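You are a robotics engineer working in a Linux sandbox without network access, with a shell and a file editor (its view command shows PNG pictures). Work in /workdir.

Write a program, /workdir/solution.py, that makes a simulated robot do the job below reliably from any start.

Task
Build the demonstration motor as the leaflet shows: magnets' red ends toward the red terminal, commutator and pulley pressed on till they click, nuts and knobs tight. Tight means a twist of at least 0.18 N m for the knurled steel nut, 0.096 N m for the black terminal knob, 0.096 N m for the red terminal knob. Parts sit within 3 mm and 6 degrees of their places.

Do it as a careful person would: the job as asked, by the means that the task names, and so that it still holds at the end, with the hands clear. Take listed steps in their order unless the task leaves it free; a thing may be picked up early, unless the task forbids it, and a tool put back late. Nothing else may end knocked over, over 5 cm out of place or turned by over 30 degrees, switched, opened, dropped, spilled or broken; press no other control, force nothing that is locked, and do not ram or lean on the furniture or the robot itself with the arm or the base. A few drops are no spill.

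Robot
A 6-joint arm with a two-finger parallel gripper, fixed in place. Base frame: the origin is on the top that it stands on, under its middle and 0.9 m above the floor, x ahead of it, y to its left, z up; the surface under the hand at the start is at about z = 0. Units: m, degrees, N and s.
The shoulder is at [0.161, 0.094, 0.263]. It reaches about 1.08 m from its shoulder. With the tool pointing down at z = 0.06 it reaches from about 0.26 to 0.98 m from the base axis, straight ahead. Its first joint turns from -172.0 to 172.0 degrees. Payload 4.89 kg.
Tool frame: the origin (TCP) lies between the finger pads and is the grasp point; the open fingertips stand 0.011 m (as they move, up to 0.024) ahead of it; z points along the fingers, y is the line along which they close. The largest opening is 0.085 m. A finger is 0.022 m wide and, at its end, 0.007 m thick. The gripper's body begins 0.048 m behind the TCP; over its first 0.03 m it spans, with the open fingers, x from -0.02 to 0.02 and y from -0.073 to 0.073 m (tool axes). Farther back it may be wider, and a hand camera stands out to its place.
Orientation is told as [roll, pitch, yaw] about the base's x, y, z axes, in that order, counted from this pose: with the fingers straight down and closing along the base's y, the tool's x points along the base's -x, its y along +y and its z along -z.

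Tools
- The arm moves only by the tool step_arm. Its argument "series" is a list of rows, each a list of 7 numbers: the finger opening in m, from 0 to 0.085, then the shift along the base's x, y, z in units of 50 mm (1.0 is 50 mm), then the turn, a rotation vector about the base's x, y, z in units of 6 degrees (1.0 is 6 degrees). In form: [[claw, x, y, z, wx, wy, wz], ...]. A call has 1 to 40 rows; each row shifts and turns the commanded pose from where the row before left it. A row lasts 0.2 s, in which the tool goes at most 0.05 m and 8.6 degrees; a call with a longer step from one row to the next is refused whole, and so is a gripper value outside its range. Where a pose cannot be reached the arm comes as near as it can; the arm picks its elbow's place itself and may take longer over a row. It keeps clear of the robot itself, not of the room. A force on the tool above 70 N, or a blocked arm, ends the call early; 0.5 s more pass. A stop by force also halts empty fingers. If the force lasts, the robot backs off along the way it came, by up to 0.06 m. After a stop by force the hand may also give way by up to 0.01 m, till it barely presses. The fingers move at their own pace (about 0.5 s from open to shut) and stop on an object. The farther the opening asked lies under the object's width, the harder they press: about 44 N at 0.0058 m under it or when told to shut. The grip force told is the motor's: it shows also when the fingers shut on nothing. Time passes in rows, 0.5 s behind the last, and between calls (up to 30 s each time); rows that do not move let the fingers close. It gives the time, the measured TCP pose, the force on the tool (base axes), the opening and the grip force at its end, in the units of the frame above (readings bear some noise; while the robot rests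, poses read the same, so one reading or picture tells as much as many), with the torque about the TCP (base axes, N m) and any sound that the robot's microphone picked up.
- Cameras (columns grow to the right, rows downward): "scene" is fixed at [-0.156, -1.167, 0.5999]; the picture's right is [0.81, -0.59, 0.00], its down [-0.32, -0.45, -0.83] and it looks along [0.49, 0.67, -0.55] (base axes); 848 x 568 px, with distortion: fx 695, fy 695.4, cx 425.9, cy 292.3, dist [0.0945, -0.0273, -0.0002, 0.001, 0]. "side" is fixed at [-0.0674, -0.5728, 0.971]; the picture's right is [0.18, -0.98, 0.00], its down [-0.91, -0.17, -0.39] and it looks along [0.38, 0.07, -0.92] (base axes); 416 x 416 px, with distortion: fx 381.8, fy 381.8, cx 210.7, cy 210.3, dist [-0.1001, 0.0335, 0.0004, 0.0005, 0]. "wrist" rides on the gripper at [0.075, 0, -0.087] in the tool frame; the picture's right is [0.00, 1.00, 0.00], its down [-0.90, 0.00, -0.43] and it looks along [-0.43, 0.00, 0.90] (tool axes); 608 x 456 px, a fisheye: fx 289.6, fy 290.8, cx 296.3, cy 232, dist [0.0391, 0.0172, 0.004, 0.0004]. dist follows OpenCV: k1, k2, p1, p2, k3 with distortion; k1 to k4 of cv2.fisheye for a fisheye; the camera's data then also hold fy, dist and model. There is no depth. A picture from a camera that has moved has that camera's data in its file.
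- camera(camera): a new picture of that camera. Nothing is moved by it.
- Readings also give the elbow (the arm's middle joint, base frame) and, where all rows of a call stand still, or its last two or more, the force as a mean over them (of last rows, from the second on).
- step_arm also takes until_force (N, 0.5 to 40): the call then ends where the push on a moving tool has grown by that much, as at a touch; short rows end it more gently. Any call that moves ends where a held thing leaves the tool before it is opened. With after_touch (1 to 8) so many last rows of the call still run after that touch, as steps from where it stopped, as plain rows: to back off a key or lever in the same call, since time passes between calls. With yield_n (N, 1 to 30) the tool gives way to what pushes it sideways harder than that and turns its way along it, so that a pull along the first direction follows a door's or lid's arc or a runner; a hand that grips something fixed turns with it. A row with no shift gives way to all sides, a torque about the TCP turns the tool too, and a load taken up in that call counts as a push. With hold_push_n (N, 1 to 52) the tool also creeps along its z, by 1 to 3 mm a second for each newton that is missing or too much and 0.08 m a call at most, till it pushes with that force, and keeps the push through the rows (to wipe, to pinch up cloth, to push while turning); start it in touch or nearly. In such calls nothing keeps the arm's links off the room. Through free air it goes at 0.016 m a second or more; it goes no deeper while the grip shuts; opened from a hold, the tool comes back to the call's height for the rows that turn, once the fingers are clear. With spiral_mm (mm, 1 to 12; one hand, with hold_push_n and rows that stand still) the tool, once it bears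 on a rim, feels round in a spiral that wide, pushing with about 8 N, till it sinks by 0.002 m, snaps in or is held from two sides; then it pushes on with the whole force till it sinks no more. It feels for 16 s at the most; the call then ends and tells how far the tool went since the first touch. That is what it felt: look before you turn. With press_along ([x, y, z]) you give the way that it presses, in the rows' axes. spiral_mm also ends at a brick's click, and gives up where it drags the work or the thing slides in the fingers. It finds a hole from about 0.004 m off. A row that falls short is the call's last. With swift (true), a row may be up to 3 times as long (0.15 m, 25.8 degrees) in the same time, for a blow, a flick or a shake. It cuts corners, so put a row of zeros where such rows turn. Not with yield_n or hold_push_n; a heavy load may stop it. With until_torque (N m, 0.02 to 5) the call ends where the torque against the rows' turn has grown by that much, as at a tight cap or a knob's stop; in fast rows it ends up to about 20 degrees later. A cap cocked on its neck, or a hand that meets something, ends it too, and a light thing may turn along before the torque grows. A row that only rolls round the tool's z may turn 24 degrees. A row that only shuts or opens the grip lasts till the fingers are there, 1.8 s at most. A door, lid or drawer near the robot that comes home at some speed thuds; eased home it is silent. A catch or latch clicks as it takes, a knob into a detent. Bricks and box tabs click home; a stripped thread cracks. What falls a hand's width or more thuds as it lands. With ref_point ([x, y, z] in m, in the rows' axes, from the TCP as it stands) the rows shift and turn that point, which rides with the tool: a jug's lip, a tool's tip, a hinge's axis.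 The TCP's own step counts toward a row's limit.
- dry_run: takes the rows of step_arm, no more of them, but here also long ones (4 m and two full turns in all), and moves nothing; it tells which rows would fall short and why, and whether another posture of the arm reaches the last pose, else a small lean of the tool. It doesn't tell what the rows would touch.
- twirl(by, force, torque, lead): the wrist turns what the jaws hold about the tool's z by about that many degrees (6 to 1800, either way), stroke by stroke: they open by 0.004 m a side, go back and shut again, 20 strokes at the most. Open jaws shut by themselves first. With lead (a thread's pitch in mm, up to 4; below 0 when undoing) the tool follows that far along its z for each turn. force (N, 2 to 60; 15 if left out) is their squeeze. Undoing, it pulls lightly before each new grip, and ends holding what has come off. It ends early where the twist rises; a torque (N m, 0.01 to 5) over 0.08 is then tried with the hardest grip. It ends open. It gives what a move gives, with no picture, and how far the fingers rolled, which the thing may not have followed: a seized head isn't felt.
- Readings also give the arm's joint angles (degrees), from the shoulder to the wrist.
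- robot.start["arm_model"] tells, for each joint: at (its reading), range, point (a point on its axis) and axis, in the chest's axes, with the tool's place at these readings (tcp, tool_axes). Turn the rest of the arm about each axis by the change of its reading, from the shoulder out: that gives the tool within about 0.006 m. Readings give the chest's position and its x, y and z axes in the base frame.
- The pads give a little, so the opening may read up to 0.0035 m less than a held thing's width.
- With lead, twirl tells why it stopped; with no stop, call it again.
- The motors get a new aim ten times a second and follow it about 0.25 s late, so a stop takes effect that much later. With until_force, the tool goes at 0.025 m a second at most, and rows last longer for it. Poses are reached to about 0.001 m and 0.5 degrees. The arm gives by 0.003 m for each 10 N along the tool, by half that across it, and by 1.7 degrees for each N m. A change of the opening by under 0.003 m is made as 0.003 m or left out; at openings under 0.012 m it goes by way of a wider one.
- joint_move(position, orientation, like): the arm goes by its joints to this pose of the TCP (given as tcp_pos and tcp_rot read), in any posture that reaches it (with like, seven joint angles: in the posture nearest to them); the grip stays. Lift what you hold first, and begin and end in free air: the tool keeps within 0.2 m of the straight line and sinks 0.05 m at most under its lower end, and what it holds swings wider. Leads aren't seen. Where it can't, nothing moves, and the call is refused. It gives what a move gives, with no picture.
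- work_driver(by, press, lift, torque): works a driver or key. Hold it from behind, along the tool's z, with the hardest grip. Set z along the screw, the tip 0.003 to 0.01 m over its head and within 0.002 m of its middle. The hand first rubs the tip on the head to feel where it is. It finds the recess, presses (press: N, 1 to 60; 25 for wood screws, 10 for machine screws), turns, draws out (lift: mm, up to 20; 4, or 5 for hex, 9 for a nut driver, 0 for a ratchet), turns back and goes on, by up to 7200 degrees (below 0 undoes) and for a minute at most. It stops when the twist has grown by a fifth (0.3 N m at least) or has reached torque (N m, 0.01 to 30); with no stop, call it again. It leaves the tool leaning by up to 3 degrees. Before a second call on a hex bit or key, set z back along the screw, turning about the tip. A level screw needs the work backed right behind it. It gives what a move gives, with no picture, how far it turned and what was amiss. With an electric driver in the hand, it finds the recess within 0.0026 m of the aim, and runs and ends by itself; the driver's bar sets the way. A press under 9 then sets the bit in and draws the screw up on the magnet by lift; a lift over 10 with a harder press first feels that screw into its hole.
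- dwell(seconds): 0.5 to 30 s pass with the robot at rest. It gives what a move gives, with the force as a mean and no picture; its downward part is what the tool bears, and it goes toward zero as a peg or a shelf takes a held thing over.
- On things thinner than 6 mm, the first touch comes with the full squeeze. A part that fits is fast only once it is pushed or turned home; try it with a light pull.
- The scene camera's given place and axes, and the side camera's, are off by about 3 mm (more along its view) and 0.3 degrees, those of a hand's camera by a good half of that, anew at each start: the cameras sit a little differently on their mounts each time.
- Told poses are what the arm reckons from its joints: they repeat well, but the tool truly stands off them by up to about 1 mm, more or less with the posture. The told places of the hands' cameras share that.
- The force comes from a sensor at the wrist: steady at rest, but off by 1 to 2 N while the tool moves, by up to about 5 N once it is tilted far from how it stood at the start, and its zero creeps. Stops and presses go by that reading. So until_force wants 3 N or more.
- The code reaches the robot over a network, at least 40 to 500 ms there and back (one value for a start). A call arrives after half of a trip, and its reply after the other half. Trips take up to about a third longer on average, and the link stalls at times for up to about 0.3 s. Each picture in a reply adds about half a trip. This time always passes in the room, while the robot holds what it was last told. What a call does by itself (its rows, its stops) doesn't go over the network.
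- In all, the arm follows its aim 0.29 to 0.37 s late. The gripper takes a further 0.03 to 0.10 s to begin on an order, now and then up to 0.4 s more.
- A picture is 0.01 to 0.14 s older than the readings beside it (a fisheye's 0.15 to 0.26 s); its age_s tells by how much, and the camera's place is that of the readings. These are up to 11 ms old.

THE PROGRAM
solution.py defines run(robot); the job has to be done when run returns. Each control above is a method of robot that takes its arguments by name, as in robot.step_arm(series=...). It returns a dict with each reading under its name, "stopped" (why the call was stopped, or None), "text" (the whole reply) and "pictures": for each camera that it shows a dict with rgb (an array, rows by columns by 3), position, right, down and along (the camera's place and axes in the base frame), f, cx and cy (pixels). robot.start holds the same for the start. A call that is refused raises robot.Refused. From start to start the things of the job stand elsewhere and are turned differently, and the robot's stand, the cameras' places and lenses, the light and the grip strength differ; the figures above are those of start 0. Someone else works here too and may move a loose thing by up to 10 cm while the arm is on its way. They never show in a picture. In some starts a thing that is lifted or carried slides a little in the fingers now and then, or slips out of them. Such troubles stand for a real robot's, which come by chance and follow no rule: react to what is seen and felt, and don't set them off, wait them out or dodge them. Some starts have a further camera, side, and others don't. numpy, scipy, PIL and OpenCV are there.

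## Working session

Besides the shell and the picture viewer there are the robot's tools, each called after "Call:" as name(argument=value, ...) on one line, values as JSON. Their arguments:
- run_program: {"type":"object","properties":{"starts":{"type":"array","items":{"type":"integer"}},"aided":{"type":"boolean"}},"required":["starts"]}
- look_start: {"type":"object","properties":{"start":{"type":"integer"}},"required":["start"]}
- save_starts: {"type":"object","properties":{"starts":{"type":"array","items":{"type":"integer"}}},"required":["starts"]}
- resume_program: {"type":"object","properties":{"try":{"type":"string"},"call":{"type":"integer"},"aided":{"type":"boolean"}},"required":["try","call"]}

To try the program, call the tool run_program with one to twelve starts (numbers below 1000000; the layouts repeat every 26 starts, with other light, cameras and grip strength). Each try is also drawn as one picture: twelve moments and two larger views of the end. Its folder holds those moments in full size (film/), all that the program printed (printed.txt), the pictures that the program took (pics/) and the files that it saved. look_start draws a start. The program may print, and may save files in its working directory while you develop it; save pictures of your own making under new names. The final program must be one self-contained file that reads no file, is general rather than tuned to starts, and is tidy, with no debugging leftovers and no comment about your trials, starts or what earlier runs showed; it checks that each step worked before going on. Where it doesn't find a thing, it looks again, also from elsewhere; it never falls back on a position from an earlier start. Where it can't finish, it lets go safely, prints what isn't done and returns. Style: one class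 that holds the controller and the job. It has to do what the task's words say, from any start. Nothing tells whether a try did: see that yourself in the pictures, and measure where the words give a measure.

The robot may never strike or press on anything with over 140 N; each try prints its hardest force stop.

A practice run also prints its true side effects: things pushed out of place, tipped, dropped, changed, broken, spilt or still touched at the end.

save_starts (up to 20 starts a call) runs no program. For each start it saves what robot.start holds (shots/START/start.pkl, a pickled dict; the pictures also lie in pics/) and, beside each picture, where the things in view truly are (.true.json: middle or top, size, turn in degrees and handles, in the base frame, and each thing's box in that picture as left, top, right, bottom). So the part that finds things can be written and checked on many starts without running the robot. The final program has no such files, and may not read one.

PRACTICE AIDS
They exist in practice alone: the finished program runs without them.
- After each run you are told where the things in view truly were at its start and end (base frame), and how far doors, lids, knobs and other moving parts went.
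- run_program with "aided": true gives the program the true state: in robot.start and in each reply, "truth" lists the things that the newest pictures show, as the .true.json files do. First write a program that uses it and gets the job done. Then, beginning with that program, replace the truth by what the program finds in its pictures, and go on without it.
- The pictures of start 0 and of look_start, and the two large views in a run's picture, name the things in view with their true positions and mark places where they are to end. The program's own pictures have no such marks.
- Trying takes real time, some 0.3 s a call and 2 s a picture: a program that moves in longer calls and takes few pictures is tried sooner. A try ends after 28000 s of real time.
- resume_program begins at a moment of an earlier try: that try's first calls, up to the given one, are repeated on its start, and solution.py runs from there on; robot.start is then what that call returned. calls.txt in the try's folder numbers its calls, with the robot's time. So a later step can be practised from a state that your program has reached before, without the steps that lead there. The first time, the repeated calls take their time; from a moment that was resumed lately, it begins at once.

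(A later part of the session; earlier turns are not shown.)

```bash
cd /workdir/dev; cat rl.py t17.py t20.py x4.py x5.py tdrop.py ed.py vk.py; ls ../runs | tail -20; grep "==" ../runs/033_start23/log.txt; grep "==" ../runs/033_start18/log.txt
```

```text
from lib import *
import glob,json
from PIL import Image
np.set_printoptions(precision=2,suppress=True,linewidth=200)
KN={k.name:k for k in PARTS+[BASE,LEAFLET,PLAIN_TRAY,FITTED_TRAY,RACK,PEDESTAL]}
class Run:
    def __init__(s,name):
        s.d=glob.glob('/workdir/runs/*'+name)[-1] if not os.path.isdir('/workdir/runs/'+name) else '/workdir/runs/'+name
        s.S={p['n']:p for p in pickle.load(open(s.d+'/states.pkl','rb'))}; s.files=sorted(glob.glob(s.d+'/pics/*wrist*.png'),key=lambda f:int(os.path.basename(f).split('_')[0]))
        s.off=len(s.files)-max(s.S)
    def view(s,n):
        p=s.S[n]; pic=dict(p['meta'],rgb=np.array(Image.open(s.files[n-1+s.off]).convert('RGB'))); v=View(pic,p['width']); v.picture=pic; v.mount(p['mount']); v.balance(p['table']); return v
    def bench(s,n):
        b=Bench(); b.fixtures=[]; T=[Thing(KN[k] if k else MotorBuilder.UNSEEN,P) for k,P in s.S[n]['things']]
        for t in T:
            if t.kind is BASE: b.base=t
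            elif t.kind in PARTS: (b.built if any(st.kind is t.kind and norm((t.middle-Thing(t.kind,b.base.pose@st.pose).middle)[:2])<.008 for st in leaflet_steps()) else b.loose).append(t)
            else: b.fixtures.append(t)
        return b
    def held(s,n):
        h=s.S[n]['held']; return h and Thing(KN[h[0]],h[1])
    def M(s,n):
        class R: pass
        r=R(); T=s.S[n]['tool']; r.start=dict(tcp_pos=T[:3,3],tcp_rot=Rotation.from_matrix((T@HAND_DOWN)[:3,:3]).as_euler('xyz',degrees=True),width=s.S[n]['width'],time=0); M=MotorBuilder(r); M.bench=s.bench(n); M.mount=s.S[n]['mount']; M.table=s.S[n]['table']; return M
    def show(s,n,around=None,size=None,z=1.5):
        v=s.view(n); b=s.bench(n); T=[t for t in b.things() if t.kind and t.kind is not PEDESTAL]+[s.held(n)]*bool(s.held(n))
        if around is None: lo=np.zeros(2); dim=tuple(int(k) for k in v.size*z)
        else: lo=v.project(around)-size/z/2; dim=(size,size)
        im=cv2.warpAffine((255*(v.picture['rgb']/255.)**.75).astype(np.uint8),np.array([[z,0,-lo[0]*z],[0,z,-lo[1]*z]]),dim,flags=cv2.INTER_CUBIC)
        for t in T:
            e=Sighting(t,v,[o for o in T if o is not t],held=True).edges(t.pose,2)
            for p in ((v.project(e[0])-lo)*z if e else []):
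                if abs(p).max()<3000: cv2.circle(im,tuple(int(q*16) for q in p),8,(255,0,255),-1,cv2.LINE_AA,4)
        cv2.putText(im,str(n),(4,16),0,.55,(255,255,0),2); return im
from rl import *
old=Bench.identify; G=[]
def ident(B,kind,place,views,floor):
    g=old(B,kind,place,views,floor); G.append((kind,place,g)); return g
Bench.identify=ident
ob=Sweep.blobs; BL={}
def blobs(s,kind,free):
    r=ob(s,kind,free); BL[kind]=(s,r.copy()); return r
Sweep.blobs=blobs
for name in sys.argv[1:]:
    r=Run(name); b=r.bench(16); V=[r.view(n) for n in range(1,16)]; G.clear()
    for v in V: v.mount(r.S[16]['mount'])
    b.loose=[]; b.find_parts(V,b.LOW,b.HIGH,np.arange(0.008, 0.05, 0.009)); out=[]
    for t in b.loose:
        L=[g for g in G if g[0] is t.kind]; i=[k for k,g in enumerate(L) if g[2].thing is t][0]; s,bl=BL[t.kind]; v=bl[norm(s.points-L[i][1])<.001].max()
        if i>=t.kind.count or v<.45 or t.score<.66: out.append('%s try%d blob%.2f sc%.2f t%.0f'%(t.kind.name[-5:],i,v,t.score,t.kind.tilt(t.pose)))
    print(name,out,'missing',[k.name for k in PARTS if b.missing(k)],flush=True)
from rl import *
r=Run('033_start18'); b=r.bench(108); ims=[]
P=b.base.pose@flat(.122,.020,.012)@frame(turn=(0,0,0))@frame(turn=(0,90,0))@frame(-BRIDGE.shape.middle)
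for n in range(101,109):
    v=r.view(n); t=Thing(BRIDGE,P); z=2.2*norm(t.middle-v.eye)/.18; S=400
    lo=v.project(t.middle)-S/2/z; im=cv2.warpAffine((255*(v.picture['rgb']/255.)**.75).astype(np.uint8),np.array([[z,0,-lo[0]*z],[0,z,-lo[1]*z]]),(S,S),flags=cv2.INTER_CUBIC)
    ims.append(im)
save(tile(ims,4))
V=[r.view(n) for n in range(101,109)]; b.loose=[t for t in b.loose if t.kind is not BRIDGE]
for vs in (V[:4],V[4:]):
    t=Thing(BRIDGE,P); sg=clearest(vs,t,b.things(),4); p=fit_edges(sg,P,(3,3,3,12,12,12),(4,3,2)); print((apply(inverse(b.base.pose),apply(p,BRIDGE.shape.middle))*1000),tilt_of(p),likeness(sg,p),merit(sg,p))
def tr(M, step):
    M.look(); r = M.robot.r.camera(camera="wrist"); T = r["truth"]; T = T["things"] if isinstance(T, dict) else T
    p = step.part.middle; t = min(T, key=lambda t: norm(np.array(t["centre"]) - p))
    return "%s yaw %s z %s" % (t["name"][-4:], t["yaw"], t["centre"][2])
def screw(self, step):
    width, pitch = step.kind.pinches[0][0], step.thread / self.TURNS
    top, stroke = self.free_stroke(step)
    start = lambda: shifted(top, -UP * pitch * min(step.spun / 360, self.TURNS))
    self.travel(start() @ self.BACK_OFF, width + 0.01); self.feel(start(), force=6); self.move(start())
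    print(step.name, "stroke", stroke, tr(self, step))
    while (free := min(stroke, 360 * (self.TURNS - 0.6) - step.spun)) > 20:
        self.opening = width - 3 * MM
        stiff = self.send(self.still(1) + self.roll_rows(-free, pitch), until_torque=0.8 * step.twist)
        step.spun = 360 * (self.TURNS - 0.6) if stiff else step.spun + free
        self.roll_back(top, width)
    print(" spun", stiff, tr(self, step))
    for f in ([1.7, 1.7, 2.3, 3, 4] if "second" in step.name else [1, 1.3, 1.7, 2.3, 3, 4]):
        for _ in range(6):
            self.move(start())
            self.reading = self.robot.twirl(by=min(stroke, 160), force=15, torque=f * step.twist, lead=pitch / MM)
            step.spun, why = step.spun + min(stroke, 160), self.reading["stopped"] or ""
            txt = [l for l in self.reading["text"].split("\n") if "roll" in l or "heard" in l]
            self.roll_back(top, width)
            print("  x%.1f" % f, why[:90], str(txt)[:120], tr(self, step))
            if why: break
    self.opening = width + 0.01
    self.move(self.tool @ self.BACK_OFF); b = yaw_of(self.bench.base.pose); self.locate_base([self.look()]); print(" base turned %.1f" % (yaw_of(self.bench.base.pose) - b))
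MotorBuilder.screw_down = screw
def run(robot):
    spy = Spy(robot); M = spy.M = MotorBuilder(spy)
    M.steps = [s for s in M.steps if s.kind in (PILLAR, BRIDGE, NUT, BLACK_KNOB)]
    for s in M.steps:
        if s.kind is BRIDGE: s.on_shaft = False; s.rim = 0.0235
    try: M.build()
    except Exception: log(traceback.format_exc()); print(traceback.format_exc()[-900:])
    spy.snap()
def run(robot):
    spy = Spy(robot); M = spy.M = MotorBuilder(spy)
    try:
        M.persist(M.take_stock)
        for st in (Step("k", BLACK_KNOB, (-62, 36, 20), [26]), Step("n", NUT, (80, 36, 20), [26]), Step("b", BUSH, (45, -42, 20), [26])):
            try:
                M.persist(M.carry_out, st)
                part = st.part; M.bench.built.remove(part); M.bench.loose.append(part); before = part.middle; b0 = M.bench.base.pose.copy()
                p = M.nudge_plan(part)
                if not p: print("no nudge", st.kind.name); continue
                print(st.kind.name, "open", p[0], "lean %.0f" % lean_of(p[1]), "stroke", M.bench.base.pose[:3, :3].T @ (p[2] - p[1])[:3, 3] * 1000)
                M.nudge(part); guess = part.middle; M.bench.distrust(part)
                now = min(M.candidates(st.kind), key=lambda t: norm(t.middle - guess))
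                print("  from", inb(M, before), "guess", inb(M, guess), "found", inb(M, now.middle), "tilt %.0f" % tilt_of(now.pose), "base moved", (M.bench.base.pose - b0)[:3, 3] * 1000)
                now.kind = now.kind
            except Setback as e: print("setback", e)
        M.withdraw()
    except Exception: log(traceback.format_exc()); print(traceback.format_exc()[-900:])
    spy.snap()
from rl import *
def cases(run,seed,per):
    r=Run(run); dice=np.random.default_rng(seed); out=[]
    for k,st in enumerate(leaflet_steps()):
        if 'second' in st.name and st.kind is not BRUSH or st.name=='first brush holder' or st.kind is RED_KNOB: continue
        for _ in range(per):
            M=r.M(16); b=M.bench; b.loose=[]
            for s in M.steps[:k]: M.record(s); s.part.pose=shifted(s.part.pose,-UP*s.thread)
            kind=st.kind
            def free(P):
                p=apply(P,kind.shape.probes); q=apply(inverse(b.base.pose),apply(P,kind.weight))
                return all(t.depth_of(p).max()<0 and (Thing(kind,P).depth_of(apply(t.pose,t.shape.faces['point'])).max()<0) for t in [b.base]+b.built) and abs(q[0])<.112 and abs(q[1])<.065
            for _ in range(400):
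                rest=kind.rests[dice.integers(len(kind.rests))]
                if kind.shape.high[2]>.06 and abs(rest[2,2])>.9: continue
                P=b.base.pose@flat(dice.uniform(-.11,.11),dice.uniform(-.065,.065),.0203,dice.uniform(0,360))@rest
                if free(P): break
            else: continue
            d=apply(flat(yaw=dice.uniform(0,360)),(.001,0,0))
            for _ in range(dice.integers(0,25)):
                if free(shifted(P,d)): P=shifted(P,d)
            out.append((run,k,P))
    return out
def setup(run,k,P):
    M=Run(run).M(16); b=M.bench
    for s in M.steps[:k+1]:
        b.loose.remove(next(t for t in b.loose if t.kind is s.kind)) if any(t.kind is s.kind for t in b.loose) else 0
    for s in M.steps[:k]: M.record(s); s.part.pose=shifted(s.part.pose,-UP*s.thread)
    part=Thing(M.steps[k].kind,P); b.loose.append(part); return M,part
if __name__=='__main__':
    C=cases(sys.argv[1],int(sys.argv[2]),int(sys.argv[3])); res=[]
    for run,k,P in C:
        M,part=setup(run,k,P); t0=time.time(); p=M.staging_plan([part]); res.append((run,k,P,p and p.cost))
    pickle.dump(res,open('/tmp/drop_%s.pkl'%sys.argv[1],'wb'))
    for k in sorted({c[1] for c in res}): print(leaflet_steps()[k].name,[c[3] and round(c[3]) for c in res if c[1]==k])
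def sub(f,a,b):
    s=open(f).read(); assert s.count(a)==1,(f,a,s.count(a)); open(f,'w').write(s.replace(a,b))
def cut(f,a,b,new):
    s=open(f).read(); assert s.count(a)==1,(f,a,s.count(a)); i=s.index(a); j=s.index(b,i+1) if b else len(s); open(f,'w').write(s[:i]+new+s[j:])
from rl import *
r=Run(sys.argv[1]); kind=KN[sys.argv[2]]; ims=[]
for a in sys.argv[3:]:
    n,m=map(int,(a+':'+a).split(':')[:2]); v=r.view(n); T=[t for t in r.bench(m).things()+[r.held(m)] if t and t.kind is kind]; t=min(T,key=lambda t:norm(t.middle-v.eye)); z=.02*300/kind.shape.radius/290*norm(t.middle-v.eye)/.06
    lo=v.project(t.middle)-150/z; im=cv2.warpAffine((255*(v.picture['rgb']/255.)**.75).astype(np.uint8),np.array([[z,0,-lo[0]*z],[0,z,-lo[1]*z]]),(300,300),flags=cv2.INTER_CUBIC)
    e=Sighting(t,v,[],held=True).edges(t.pose,2)
    for p in ((v.project(e[0])-lo)*z if e else []): cv2.circle(im,tuple(int(q*16) for q in p),8,(255,0,255),-1,cv2.LINE_AA,4)
    q=(v.project(apply(t.pose,UP*kind.shape.high[2]))-lo)*z; cv2.circle(im,tuple(int(k) for k in q),3,(0,255,0),-1)
    cv2.putText(im,str(n),(4,16),0,.55,(255,255,0),2); ims.append(im)
save(tile(ims,4))
030_start11
030_start12
030_start13
030_start14
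030_start16
030_start17
030_start6
031_start15
032_start1
032_start2
032_start3
032_start8
033_start14
033_start15
033_start18
033_start19
033_start21
033_start23
033_start24
033_start25
== t132 [362 s real, cpu 81] bearing cup: done
== t188 [445 s real, cpu 90] first pole shoe: done
== t188 [445 s real, cpu 91] moving the pole shoe to where it can be taken better
== t261 [560 s real, cpu 95] second pole shoe: done
== t294 [611 s real, cpu 100] first magnet: done
== t326 [661 s real, cpu 102] second magnet: done
== t349 [699 s real, cpu 112] the rotor slipped out of the fingers
== t410 [783 s real, cpu 130] taking the rotor: the fingers didn't close on it as they should
== t526 [945 s real, cpu 146] no rotor was found
== t612 [1068 s real, cpu 167] the rotor slipped out of the fingers
== t726 [1288 s real, cpu 200] rotor: done
== t808 [1472 s real, cpu 203] the commutator didn't go in
== t872 [1569 s real, cpu 205] the hand was stopped on its way
== t913 [1631 s real, cpu 205] the hand was stopped on its way
== t952 [1685 s real, cpu 205] the hand was stopped on its way
== t953 [1688 s real, cpu 205] the hand was stopped on its way
== t992 [1742 s real, cpu 206] the hand was stopped on its way
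== t1033 [1799 s real, cpu 206] the hand was stopped on its way
== t1092 [1888 s real, cpu 206] the hand was stopped on its way
== t1155 [1976 s real, cpu 207] the commutator didn't click
== t1204 [2051 s real, cpu 220] pushing the commutator into the open
== t1224 [2069 s real, cpu 220] no way found to take the commutator to its place
== t1241 [2110 s real, cpu 234] pushing the commutator into the open
== t1268 [2143 s real, cpu 234] no way found to take the commutator to its place
== t1287 [2181 s real, cpu 241] pushing the commutator into the open
== t1307 [2207 s real, cpu 242] no way found to take the commutator to its place
== t1326 [2241 s real, cpu 248] pushing the commutator into the open
== t1346 [2262 s real, cpu 248] no way found to take the commutator to its place
== t1346 [2262 s real, cpu 248] giving up: too many setbacks
== t1352 [2269 s real, cpu 248] not done: commutator, first brush holder, second brush holder, first pillar, second pillar, bridge, flanged bush, first nut, second nut, pulley, red knob, black knob
== t125 [347 s real, cpu 66] bearing cup: done
== t169 [419 s real, cpu 74] first pole shoe: done
== t195 [461 s real, cpu 76] second pole shoe: done
== t224 [518 s real, cpu 81] first magnet: done
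== t265 [595 s real, cpu 83] second magnet: done
== t304 [667 s real, cpu 95] rotor: done
== t368 [776 s real, cpu 101] commutator: done
== t402 [833 s real, cpu 104] first brush holder: done
== t435 [893 s real, cpu 106] second brush holder: done
== t506 [1016 s real, cpu 129] first pillar: done
== t548 [1099 s real, cpu 133] second pillar: done
== t566 [1124 s real, cpu 137] the bridge slipped out of the fingers
== t622 [1274 s real, cpu 210] no way found to take the bridge to its place
== t788 [1521 s real, cpu 264] no bridge was found
== t943 [1770 s real, cpu 331] no bridge was found
== t970 [1849 s real, cpu 380] no way found to take the bridge to its place
== t1133 [2097 s real, cpu 430] no bridge was found
== t1292 [2394 s real, cpu 508] no bridge was found
== t1327 [2485 s real, cpu 553] no way found to take the bridge to its place
== t1497 [2756 s real, cpu 607] no bridge was found
== t1578 [2934 s real, cpu 683] no way found to take the bridge to its place
== t1742 [3209 s real, cpu 729] no bridge was found
== t1899 [3517 s real, cpu 802] no bridge was found
== t1899 [3517 s real, cpu 802] giving up: too many setbacks
== t1915 [3531 s real, cpu 803] not done: bridge, flanged bush, first nut, second nut, pulley, red knob, black knob
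```

```bash
cd /workdir/dev; awk '/== t326/,/== t913/' ../runs/033_start23/log.txt | cut -c1-260 | head -230
```

```text
== t326 [661 s real, cpu 102] second magnet: done
   plan rotor [-176.4  -26.9   68.9] tilt 0 cost 0.7 w6 gap 12 lean 0/0 leeway 0.061 cpu 10.2
  #141 t339 pick/travel  n9 tcp [-176.9  -25.5  192.8] F[ 0.1  0.1 -0.6] Tz0.00 w18.4 j7 -1
   pic 57 pick/look
  #143 t344 pick/feel {'until_force': 6} n14 tcp [-175.8  -27.   127.4] F[ 0.3 -0.3 -0.5] Tz0.02 w18.4 j7 -1
  #144 t346 pick/set_fingers  n2 tcp [-175.8  -27.   127.6] F[ 0.3 -0.2 -0.2] Tz0.02 w6.1 j7 -1
   pic 58 pick/look
  #146 t349 insert/travel  n11 tcp [-16.   -1.1 203.7] part [-17.  -2.  86.] F[ 0.3  0.4 -0.6] Tz0.00 w0.0 j7 3 stopped in row 8: the held thing left the tool; the commanded pose is now the measured one
== t349 [699 s real, cpu 112] the rotor slipped out of the fingers
  #147 t352 look_round/look_at/travel  n7 tcp [-29.9  71.6 203.9] F[ 0.1 -0.2 -0.4] Tz0.01 w85.3 j7 -5
   pic 59 look_round/look_at/look
  #149 t355 look_round/look_at/travel  n9 tcp [-52.2 -42.4 204.7] F[ 0.1  0.  -0.8] Tz0.01 w85.3 j7 -1
   pic 60 look_round/look_at/look
  #151 t359 look_round/look_at/travel  n8 tcp [ 53.6 -66.3 205.2] F[ 0.2 -0.3 -0.6] Tz0.00 w85.3 j7 -2
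   pic 61 look_round/look_at/look
  #153 t362 look_round/look_at/travel  n8 tcp [ 76.9  39.6 204.2] F[ 0.2 -0.5 -0.5] Tz0.01 w85.3 j7 6
   pic 62 look_round/look_at/look
   base True [ 0.6  0.2 -0.3] 0.06 like 0.74
     guess rotor [-159.  -63.   20.] tilt 90 score 0.61
     guess rotor [-157.  -63.   18.] tilt 97 score 0.68
   find_parts missing [] cpu 4
  #155 t372 look_round/look_at/travel  n11 tcp [-144.6  -11.1  177.4] F[-0.   0.2 -0.4] Tz0.01 w85.3 j7 3
   pic 63 look_round/look_at/look
  #157 t375 look_round/look_at/travel  n7 tcp [-186.1  -73.5  177.2] F[-0.3 -0.  -0.6] Tz0.00 w85.3 j7 -5
   pic 64 look_round/look_at/look
  #159 t378 look_round/look_at/travel  n8 tcp [-121.6 -121.4  177.2] F[ 0.1 -0.  -0.4] Tz0.00 w85.3 j7 5
   pic 65 look_round/look_at/look
  #161 t382 look_round/look_at/travel  n8 tcp [-81.6 -50.5 177.8] F[ 0.1 -0.3 -0.5] Tz0.01 w85.3 j7 -1
   pic 66 look_round/look_at/look
   base True [-0.5  0.3  0.8] -0.01 like 0.71
     guess rotor [-158.  -63.   19.] tilt 90 score 0.55
     guess rotor [-158.  -63.   19.] tilt 90 score 0.55
     guess rotor [-158.  -63.   19.] tilt 90 score 0.55
   find_parts missing [] cpu 7
   plan rotor [-158.4  -63.1   19.4] tilt 90 None cpu 0.5
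   plan rotor [-158.4  -63.1   19.4] tilt 90 cost 14.8 w6 gap 12 lean 36/60 leeway 0.034 cpu 1.9
  #163 t399 pick/travel  n25 tcp [-207.3  -64.4   98.7] F[0.5 0.3 2.9] Tz-0.04 w18.0 j7 146
   pic 67 pick/look
   review ['rotor 0.50']
  #165 t404 pick/feel {'until_force': 6} n15 tcp [-187.5  -67.1   40. ] F[0.8 0.6 2.3] Tz-0.08 w18.0 j7 147
  #166 t405 pick/set_fingers  n2 tcp [-188.4  -67.1   41.1] F[0.5 2.4 5.8] Tz-0.02 w0.0 j7 147
  #167 t407 pick/set_fingers  n2 tcp [-188.5  -67.1   41.1] F[0.4 0.7 2. ] Tz-0.05 w18.0 j7 147
  #168 t410 pick/abandon/feel {'until_force': 15} n7 tcp [-207.7  -64.9   68.2] F[0.7 0.9 1.7] Tz-0.08 w18.0 j7 147
== t410 [783 s real, cpu 130] taking the rotor: the fingers didn't close on it as they should
  #169 t416 survey/look_at/travel  n28 tcp [-228.9 -137.2  175.3] F[-0.  -0.4 -0.2] Tz-0.02 w85.3 j7 7
   pic 68 survey/look_at/look
  #171 t421 survey/look_at/travel  n12 tcp [   7.  -194.9  169.9] F[-0.1 -0.5 -1.2] Tz0.01 w85.3 j7 2
   pic 69 survey/look_at/look
  #173 t425 survey/look_at/travel  n10 tcp [ 170.5 -194.9  178.4] F[ 0.1 -0.3 -0.5] Tz0.00 w85.3 j7 4
   pic 70 survey/look_at/look
  #175 t429 survey/look_at/travel  n10 tcp [310.3 -89.7 177.2] F[ 0.5 -0.3  0.7] Tz-0.01 w85.3 j7 26
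   pic 71 survey/look_at/look
  #177 t433 survey/look_at/travel  n13 tcp [247.1 206.3 171. ] F[0.6 0.2 1.5] Tz-0.01 w85.3 j7 1
   pic 72 survey/look_at/look
  #179 t437 survey/look_at/travel  n9 tcp [131.4 146.5 177.8] F[ 0.3  0.  -0.6] Tz0.01 w85.3 j7 -2
   pic 73 survey/look_at/look
  #181 t441 survey/look_at/travel  n11 tcp [-69.3 146.2 177.8] F[ 0.3 -0.1 -0.7] Tz0.01 w85.3 j7 3
   pic 74 survey/look_at/look
  #183 t445 survey/look_at/travel  n11 tcp [-261.5  251.   177.8] F[ 0.3 -0.1 -0.1] Tz0.02 w85.3 j7 5
   pic 75 survey/look_at/look
  #185 t449 survey/look_at/travel  n11 tcp [-229.5   36.5  177.7] F[ 0.2 -0.1 -0.5] Tz0.00 w85.3 j7 -5
   pic 76 survey/look_at/look
   find_parts missing ['rotor'] cpu 1
  #187 t454 survey/look_at/travel  n10 tcp [-169.8 -124.6  178.9] F[ 0.1 -0.  -0.6] Tz0.00 w85.3 j7 4
   pic 77 survey/look_at/look
  #189 t458 survey/look_at/travel  n11 tcp [  30.8 -144.5  177.8] F[ 0.2 -0.  -0.7] Tz0.00 w85.3 j7 6
   pic 78 survey/look_at/look
  #191 t462 survey/look_at/travel  n11 tcp [ 232.  -139.6  177.9] F[ 0.3  0.  -0.1] Tz0.01 w85.3 j7 -7
   pic 79 survey/look_at/look
  #193 t466 survey/look_at/travel  n9 tcp [336.8 -29.1 170.7] F[0.6 0.  1.6] Tz-0.02 w85.3 j7 0
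   pic 80 survey/look_at/look
  #195 t470 survey/look_at/travel  n11 tcp [287.2 166.5 175.8] F[1.  1.3 1.1] Tz-0.12 w85.3 j7 -2
   pic 81 survey/look_at/look
  #197 t474 survey/look_at/travel  n10 tcp [154.  196.4 179.3] F[-0.   0.1  0.3] Tz-0.02 w85.3 j7 2
   pic 82 survey/look_at/look
  #199 t478 survey/look_at/travel  n10 tcp [ -9.9 196.2 177.4] F[ 0.3  0.2 -0.8] Tz0.01 w85.3 j7 5
   pic 83 survey/look_at/look
  #201 t483 survey/look_at/travel  n14 tcp [-227.7  275.   178.8] F[0.7 0.1 0.6] Tz0.00 w85.3 j7 4
   pic 84 survey/look_at/look
  #203 t487 survey/look_at/travel  n11 tcp [-169.9   86.   177.9] F[-0.1  0.2 -0.6] Tz0.01 w85.3 j7 -1
   pic 85 survey/look_at/look
   find_parts missing ['rotor'] cpu 1
  #205 t493 survey/look_at/travel  n13 tcp [-293.8 -135.   188.9] F[-0.4 -0.3 -0.2] Tz-0.02 w85.3 j7 0
   pic 86 survey/look_at/look
  #207 t497 survey/look_at/travel  n11 tcp [ -96.1 -200.6  204.1] F[ 0.3 -0.5 -0.4] Tz0.00 w85.3 j7 2
   pic 87 survey/look_at/look
   dry None
  #210 t502 survey/look_at/travel  n11 tcp [ 110.7 -244.3  178.5] F[ 0.3 -0.3 -0.5] Tz0.00 w85.3 j7 -1
   pic 88 survey/look_at/look
  #212 t506 survey/look_at/travel  n11 tcp [ 264.6 -102.7  176.2] F[ 0.2 -0.5  0.4] Tz-0.01 w85.3 j7 -3
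   pic 89 survey/look_at/look
  #214 t510 survey/look_at/travel  n12 tcp [223.5 155.7 178.8] F[0.8 0.2 0.3] Tz-0.01 w85.3 j7 -2
   pic 90 survey/look_at/look
  #216 t514 survey/look_at/travel  n10 tcp [ 70.4  96.5 178.2] F[ 0.3  0.1 -0.4] Tz0.01 w85.3 j7 -4
   pic 91 survey/look_at/look
  #218 t518 survey/look_at/travel  n11 tcp [-129.6   96.2  177.5] F[ 0.4  0.2 -0.6] Tz0.01 w85.3 j7 -0
   pic 92 survey/look_at/look
  #220 t522 survey/look_at/travel  n11 tcp [-321.5  201.4  178. ] F[ 0.5 -0.3 -0.7] Tz0.00 w85.3 j7 5
   pic 93 survey/look_at/look
  #222 t526 survey/look_at/travel  n12 tcp [-289.2  -19.2  178.4] F[-0.2 -0.2 -0.7] Tz0.01 w85.3 j7 3
   pic 94 survey/look_at/look
     guess rotor [ 477. -403.   36.] tilt 55 score 0.45
   find_parts missing ['rotor'] cpu 5
== t526 [945 s real, cpu 146] no rotor was found
  #224 t535 survey/look_at/travel  n10 tcp [-203.1 -149.   171.9] F[-0.1 -0.8 -1.1] Tz0.00 w85.3 j7 6
   pic 95 survey/look_at/look
  #226 t539 survey/look_at/travel  n11 tcp [   7.5 -194.4  169. ] F[ 0.2 -0.6 -1.2] Tz0.03 w85.3 j7 2
   pic 96 survey/look_at/look
  #228 t543 survey/look_at/travel  n10 tcp [ 170.  -194.7  178.4] F[ 0.1 -0.5 -0.3] Tz0.01 w85.3 j7 3
   pic 97 survey/look_at/look
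  #230 t547 survey/look_at/travel  n10 tcp [310.5 -90.  177.5] F[ 0.4 -0.   0.6] Tz0.00 w85.3 j7 27
   pic 98 survey/look_at/look
  #232 t551 survey/look_at/travel  n13 tcp [247.1 206.9 171.9] F[0.7 0.1 1.3] Tz-0.02 w85.3 j7 1
   pic 99 survey/look_at/look
  #234 t555 survey/look_at/travel  n9 tcp [131.  146.3 178.1] F[ 0.1  0.1 -0.7] Tz0.00 w85.3 j7 -2
   pic 100 survey/look_at/look
  #236 t559 survey/look_at/travel  n11 tcp [-69.1 146.  177.8] F[ 0.2 -0.2 -0.5] Tz-0.02 w85.3 j7 2
   pic 101 survey/look_at/look
  #238 t564 survey/look_at/travel  n11 tcp [-261.9  251.1  178.9] F[ 0.2 -0.3 -0.4] Tz0.00 w85.3 j7 6
   pic 102 survey/look_at/look
  #240 t568 survey/look_at/travel  n11 tcp [-229.7   36.2  177.4] F[ 0.1 -0.2 -0.4] Tz0.00 w85.3 j7 -5
   pic 103 survey/look_at/look
     guess rotor [-156.  -63.   18.] tilt 96 score 0.69
   find_parts missing [] cpu 5
  #242 t576 look_round/look_at/travel  n8 tcp [-182.2  -42.3  176.7] F[ 0.3 -0.5 -0.7] Tz0.01 w85.3 j7 -0
   pic 104 look_round/look_at/look
  #244 t580 look_round/look_at/travel  n8 tcp [-153.7 -117.4  175.8] F[ 0.3 -0.4 -0.8] Tz0.02 w85.3 j7 5
   pic 105 look_round/look_at/look
  #246 t583 look_round/look_at/travel  n7 tcp [-83.9 -83.1 177.5] F[ 0.6 -0.5 -0.6] Tz0.01 w85.3 j7 -5
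   pic 106 look_round/look_at/look
  #248 t586 look_round/look_at/travel  n7 tcp [-112.8  -13.3  176.2] F[ 0.7 -0.6 -0.4] Tz0.02 w85.3 j7 2
   pic 107 look_round/look_at/look
   base True [ 0.1 -0.1  0.1] 0.02 like 0.71
     guess rotor [-158.  -64.   19.] tilt 90 score 0.55
     guess rotor [-158.  -64.   19.] tilt 90 score 0.55
     guess rotor [-159.  -64.   20.] tilt 90 score 0.56
   find_parts missing [] cpu 8
   plan rotor [-158.6  -64.2   20.4] tilt 90 None cpu 0.6
   plan rotor [-158.6  -64.2   20.4] tilt 90 cost 14.5 w6 gap 12 lean 31/60 leeway 0.005 cpu 2.1
   dry None
  #251 t602 pick/travel  n12 tcp [-206.5  -77.2   98.2] F[0.8 0.3 2.6] Tz-0.05 w18.0 j7 -38
   pic 108 pick/look
   review ['pulley 0.42', 'rotor 0.41']
  #253 t607 pick/feel {'until_force': 6} n13 tcp [-187.5  -75.1   39. ] F[0.9 0.5 2.6] Tz-0.08 w18.0 j7 -37
  #254 t608 pick/set_fingers  n2 tcp [-187.5  -74.2   38.8] F[0.8 0.7 2.4] Tz-0.09 w5.4 j7 -37
  #255 t610 pick/move  n4 tcp [-187.7  -74.4   51.2] part [-105.2  -38.4   32.9] F[0.8 0.3 0.2] Tz-0.12 w5.4 j7 -37
   pic 109 pick/look
   dry None
  #258 t612 insert/travel  n24 tcp [-187.5  -74.2   88.4] part [-105.5  -36.7   70.3] F[0.4 0.7 1.5] Tz-0.04 w0.0 j7 -37 stopped in row 3: the held thing left the tool; the commanded pose is now the measured one
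== t612 [1068 s real, cpu 167] the rotor slipped out of the fingers
   dry None
  #260 t617 look_round/look_at/travel  n16 tcp [-154.2   11.6  176.7] F[ 0.2 -0.1 -0.8] Tz0.00 w85.3 j7 6
   pic 110 look_round/look_at/look
  #262 t621 look_round/look_at/travel  n8 tcp [-209.3  -81.   176.3] F[ 0.3 -0.3 -0.9] Tz0.00 w85.3 j7 -6
   pic 111 look_round/look_at/look
  #264 t624 look_round/look_at/travel  n8 tcp [-116.7 -143.2  176.5] F[ 0.4 -0.6 -0.6] Tz0.02 w85.3 j7 3
   pic 112 look_round/look_at/look
  #266 t628 look_round/look_at/travel  n8 tcp [-60.1 -43.9 175.8] F[ 0.6 -0.5 -0.7] Tz0.01 w85.3 j7 -1
   pic 113 look_round/look_at/look
   base True [ 0.1 -0.4 -0.2] -0.04 like 0.69
     guess rotor [-157.  -64.   18.] tilt 96 score 0.66
     guess rotor [-157.  -64.   17.] tilt 96 score 0.66
     guess rotor [-159.  -64.   19.] tilt 90 score 0.57
     guess rotor [-159.  -64.   20.] tilt 90 score 0.57
     guess rotor [-159.  -64.   20.] tilt 90 score 0.57
   find_parts missing [] cpu 16
  #268 t648 look_round/look_at/travel  n9 tcp [-187.8  -61.1  176.8] F[ 0.2 -0.2 -0.6] Tz0.01 w85.3 j7 -3
   pic 114 look_round/look_at/look
  #270 t651 look_round/look_at/travel  n8 tcp [-136.1 -123.1  176.9] F[ 0.3 -0.4 -0.4] Tz0.01 w85.3 j7 4
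   pic 115 look_round/look_at/look
  #272 t655 look_round/look_at/travel  n8 tcp [-81.5 -64.9 176.7] F[ 0.5 -0.7 -0.5] Tz0.02 w85.3 j7 -3
   pic 116 look_round/look_at/look
  #274 t658 look_round/look_at/travel  n7 tcp [-132.   -11.   176.6] F[ 0.2 -0.3 -0.6] Tz0.00 w85.3 j7 3
   pic 117 look_round/look_at/look
   base True [-0.1  0.7  0.7] -0.05 like 0.72
     guess rotor [-159.  -64.   20.] tilt 90 score 0.54
     guess rotor [-159.  -64.   18.] tilt 90 score 0.54
   find_parts missing [] cpu 8
   plan rotor [-159.   -64.2   19.6] tilt 90 None cpu 0.6
   plan rotor [-159.   -64.2   19.6] tilt 90 cost 14.9 w6 gap 12 lean 31/60 leeway 0.013 cpu 2.1
   dry None
  #277 t674 pick/travel  n12 tcp [-189.2  -68.5   98.5] F[0.9 0.  2.5] Tz-0.09 w18.4 j7 -37
   pic 118 pick/look
   review ['rotor 0.44']
  #279 t679 pick/feel {'until_force': 6} n15 tcp [-171.   -66.2   38.3] F[0.6 0.3 2.2] Tz-0.05 w18.4 j7 -36
  #280 t680 pick/set_fingers  n2 tcp [-171.1  -66.2   38.4] F[0.9 0.5 2.4] Tz-0.05 w6.1 j7 -37
  #281 t682 pick/move  n4 tcp [-171.   -66.    50.7] part [-106.9  -37.2   32.1] F[ 0.9  0.5 -0.5] Tz-0.08 w6.1 j7 -36
   pic 119 pick/look
   dry None
  #284 t689 insert/travel  n24 tcp [-17.7   7.2 155.8] part [ 0.7  0.1 85.1] F[-0.1  0.4  1.3] Tz-0.02 w6.1 j7 -161
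   pic 120 insert/take_aim/look
   follow snug 0.99 slid [ 5.7 -0.3  7.4] [-0.4 29.8 -0.5]
   base True [ 0.8  0.2 -1.7] 0.20 like 0.79
  #286 t692 insert/move  n5 tcp [-18.8   6.8 170.9] part [ 0.1 -0.1 88.4] F[ 0.5  0.  -0.6] Tz-0.04 w6.1 j7 -154
  #287 t695 insert/feel {'until_force': 8} n8 tcp [-18.4   6.7 135.2] part [ 0.3  0.  52.6] F[ 1.  -0.1  0.2] Tz-0.06 w6.1 j7 -154
   pic 121 insert/take_aim/look
   follow snug 0.70 slid [-0.1  0.4  0.3] [-0.  -0.  -0.1]
   base True [-0.1  0.   0.2] -0.25 like 0.76
  #289 t698 insert/approach/move  n2 tcp [-19.1   7.2 128.5] part [-0.7  0.1 45.5] F[ 0.8 -0.3 -0.2] Tz-0.06 w6.1 j7 -154
  #290 t699 insert/lower/feel {'until_force': 5} n6 tcp [-18.9   7.2 124.7] part [-0.5  0.1 41.7] F[0.8 0.5 1.2] Tz-0.06 w6.1 j7 -154 stopped in row 3: touch
   pic 122 insert/lower/look
   follow snug 0.70 slid [ 0.2  0.1 -0.5] [-0.   0.1 -0.1]
  #292 t719 insert/lower/spiral {'hold_push_n': 10, 'spiral_mm': 4} n3 tcp [-17.5  12.  108. ] part [ 3.9  3.7 26.4] F[0.6 0.4 7. ] Tz-0.05 w6.1 j7 -153 the tool went since the first touch: [0.0049, -0.0017, -0.0167] stopped in row 3: it sank and bears again, 
  #293 t720 spiral/ease_off/move  n2 tcp [-17.5  12.1 109.5] part [ 4.   3.9 27.9] F[ 0.1  0.1 -0.6] Tz-0.04 w6.1 j7 -153
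  #294 t722 insert/lower/feel {'until_force': 5} n3 tcp [-17.2  11.9 106.8] part [ 4.4  3.7 25.2] F[ 0.6 -0.6 -0.2] Tz-0.08 w6.1 j7 -153 stopped in row 3: touch
   pic 123 insert/lower/look
   follow snug 0.55 slid [ 1.7 -0.4 -0.1] [-0.2  7.5 -0.1]
  #296 t724 release/set_fingers  n2 tcp [-17.2  12.  106.9] F[ 0.7 -0.2  1.4] Tz-0.09 w13.9 j7 -153
  #297 t726 release/move  n3 tcp [-35.9  18.5 136. ] F[ 0.5 -0.5  1.7] Tz-0.07 w13.9 j7 -152
   pic 124 stands/look
   base True [ 0.1 -0.1  0.2] 0.06 like 0.69
   rotor top [ 10.6  13.8 140.8]
   confirms rotor True 1 0.46 [ 0.  -0.3  0.2] at [ 0.7  0.2 24. ]
== t726 [1288 s real, cpu 200] rotor: done
   plan commutator [-174.9 -173.7    8.1] tilt 0 cost 5.7 w22 gap 12 lean 8/8 leeway 0.012 cpu 0.9
  #299 t737 pick/travel  n40 tcp [-173.5 -165.9   93.1] F[ 0.6 -1.  -0.4] Tz-0.01 w34.0 j7 82
   pic 125 pick/look
  #301 t741 pick/feel {'until_force': 6} n14 tcp [-175.9 -171.1   26.2] F[ 0.7 -0.8  0.1] Tz0.01 w34.0 j7 82
  #302 t743 pick/set_fingers  n2 tcp [-175.8 -171.1   26.4] F[ 0.2 -0.8  0.4] Tz0.00 w21.1 j7 81
   pic 126 pick/look
   dry None
  #305 t750 insert/travel  n23 tcp [ -1.3   0.1 192.9] part [  0.1  -0.  166.6] F[ 0.7 -0.5 -0.5] Tz0.00 w21.1 j7 -38
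  #306 t751 insert/feel {'until_force': 8} n1 tcp [ -1.7   0.4 192.4] part [ -0.1   0.1 166.1] F[ 0.1 -0.2 -0.6] Tz0.01 w21.1 j7 -38
   pic 127 insert/take_aim/look
   follow snug 0.82 slid [-0.2 -0.2 -0.3] [ 0. -0.  0.]
   base True [-0.9 -0.3  0.6] -0.00 like 0.76
  #308 t754 insert/thread/move  n3 tcp [-27.1  30.7 192.1] part [-25.5  30.3 166.1] F[ 0.  -0.5 -0.4] Tz0.01 w21.1 j7 -35
   pic 128 insert/thread/look
  #310 t756 insert/thread/move  n5 tcp [ 24.2 -30.  192.5] part [ 25.9 -30.3 166.1] F[ 0.7 -0.2 -0.2] Tz0.00 w21.1 j7 -40
   pic 129 insert/thread/look
```

```bash
cd /workdir/runs; for d in $(ls -d 0[12]* 03* ); do [ -f $d/log.txt ] && n=$(grep -c "slipped out" $d/log.txt) && [ $n -gt 0 ] && echo "$d: $(grep 'slipped out' $d/log.txt | sed 's/== t\([0-9]*\) .*the \(.*\) slipped.*/\1:\2/' | tr '\n' ',') END $(grep '==' $d/log.txt | tail -1 | cut -d']' -f2 | cut -c1-50)"; done; grep -A14 "press_home/travel" 033_start24/log.txt | cut -c1-200 | head -50
```

```text
024_start4: 206:bar magnet, END  not done: bridge, flanged bush, first nut, second
026_start4: 149:pole shoe, END  the motor is built
026_start6: 245:bar magnet, END  not done: first nut, second nut, pulley, red knob
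028_start0: 425:commutator, END  the motor is built
028_start9: 353:commutator, END  the motor is built
030_start11: 298:commutator, END  the motor is built
030_start6: 162:pole shoe,435:commutator,1227:red knob, END  not done: commutator
033_start15: 159:pole shoe,588:bridge, END  not done: flanged bush, first nut, second nut, pu
033_start18: 566:bridge, END  not done: bridge, flanged bush, first nut, second
033_start23: 349:rotor,612:rotor, END  not done: commutator, first brush holder, second 
  #155 t332 press_home/travel  n16 tcp [  0.7  -1.1 132.6] F[0.3 1.3 0.4] Tz0.02 w50.1 j7 -0
  #156 t333 press_home/set_fingers  n2 tcp [  0.6  -1.2 132.5] F[0.3 1.3 0.4] Tz0.02 w12.0 j7 -0
  #157 t336 press_home/feel {'until_force': 5} n6 tcp [  0.4  -0.6 112.9] F[0.2 1.1 1.3] Tz0.02 w12.0 j7 -0 stopped in row 6: touch
  #158 t338 press_home {'hold_push_n': 28} n8 tcp [  1.9  -0.7 111.2] F[-0.8  2.2 22.8] Tz0.02 w12.0 j7 -0 heard: snap
  #159 t339 press_home/ease_off/move  n2 tcp [  0.6  -0.7 111.6] F[-0.4  1.8 13.1] Tz0.03 w12.0 j7 -0
  #160 t340 press_home/move  n2 tcp [ -0.3  -0.6 124.5] F[0.3 1.  0. ] Tz0.00 w12.0 j7 -0
  #161 t342 press_home/set_fingers  n2 tcp [ -0.3  -0.5 124.5] F[ 0.2  0.9 -0.1] Tz-0.01 w39.9 j7 -0
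   pic 62 press_home/stands/look
   base True [-0.3 -0.2 -0.8] 0.02 like 0.70
   rotor top [  1.6  -1.  142.1]
   confirms commutator True 1 0.60 [-0.5  0.4  0.9] at [ 0.8 -0.4 72. ]
== t342 [684 s real, cpu 83] commutator: done
   plan brush holder [181.6  93.7  43.8] tilt 0 cost 4.0 w16 gap 12 lean 8/8 leeway 0.111 cpu 1.3
   plan brush holder [184.1  39.7  44.3] tilt 0 cost 4.0 w16 gap 12 lean 8/8 leeway 0.126 cpu 0.3
  #163 t348 pick/travel  n13 tcp [158.4  37.2 143.6] F[0.2 1.4 0.8] Tz-0.02 w27.9 j7 4
--
  #398 t993 press_home/travel  n6 tcp [  0.3  -1.2 197.4] F[0.3 0.8 0.2] Tz0.01 w50.4 j7 -0
  #399 t994 press_home/set_fingers  n2 tcp [  0.3  -1.2 197.3] F[0.3 0.8 0.2] Tz0.00 w12.3 j7 0
  #400 t996 press_home/feel {'until_force': 5} n6 tcp [  0.2  -0.9 177.6] F[-0.2  0.7  1.4] Tz0.03 w12.3 j7 -0 stopped in row 6: touch
  #401 t999 press_home {'hold_push_n': 28} n8 tcp [  1.4  -0.3 176. ] F[-2.9  2.8 23.2] Tz0.02 w12.3 j7 -0 heard: snap
  #402 t1000 press_home/ease_off/move  n2 tcp [  0.7  -0.7 176. ] F[-0.6  1.4 13.5] Tz0.02 w12.3 j7 -0
  #403 t1001 press_home/move  n2 tcp [ -0.3  -0.4 189.8] F[ 0.1  1.3 -0.5] Tz0.02 w12.3 j7 -0
  #404 t1003 press_home/set_fingers  n2 tcp [ -0.3  -0.4 189.8] F[ 0.1  1.  -0.6] Tz0.02 w40.5 j7 -0
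   pic 124 press_home/stands/look
   base True [-0.1 -0.2 -0.1] 0.06 like 0.69
   confirms pulley True 1 0.69 [-0.6 -0.3  1.7] at [  0.   0. 132.]
== t1003 [2192 s real, cpu 132] pulley: done
   plan red knob [ 75.3 122.4   8.9] tilt 0 cost 1.4 w20 gap 12 lean 0/0 leeway 0.152 cpu 2.6
  #406 t1009 pick/travel  n11 tcp [ 75.2 121.4  94.2] F[0.8 0.4 0. ] Tz0.02 w32.4 j7 4
   pic 125 pick/look
  #408 t1013 pick/feel {'until_force': 6} n15 tcp [ 75.5 121.1  28.7] F[-0.1  1.   0.5] Tz0.03 w32.4 j7 4
```

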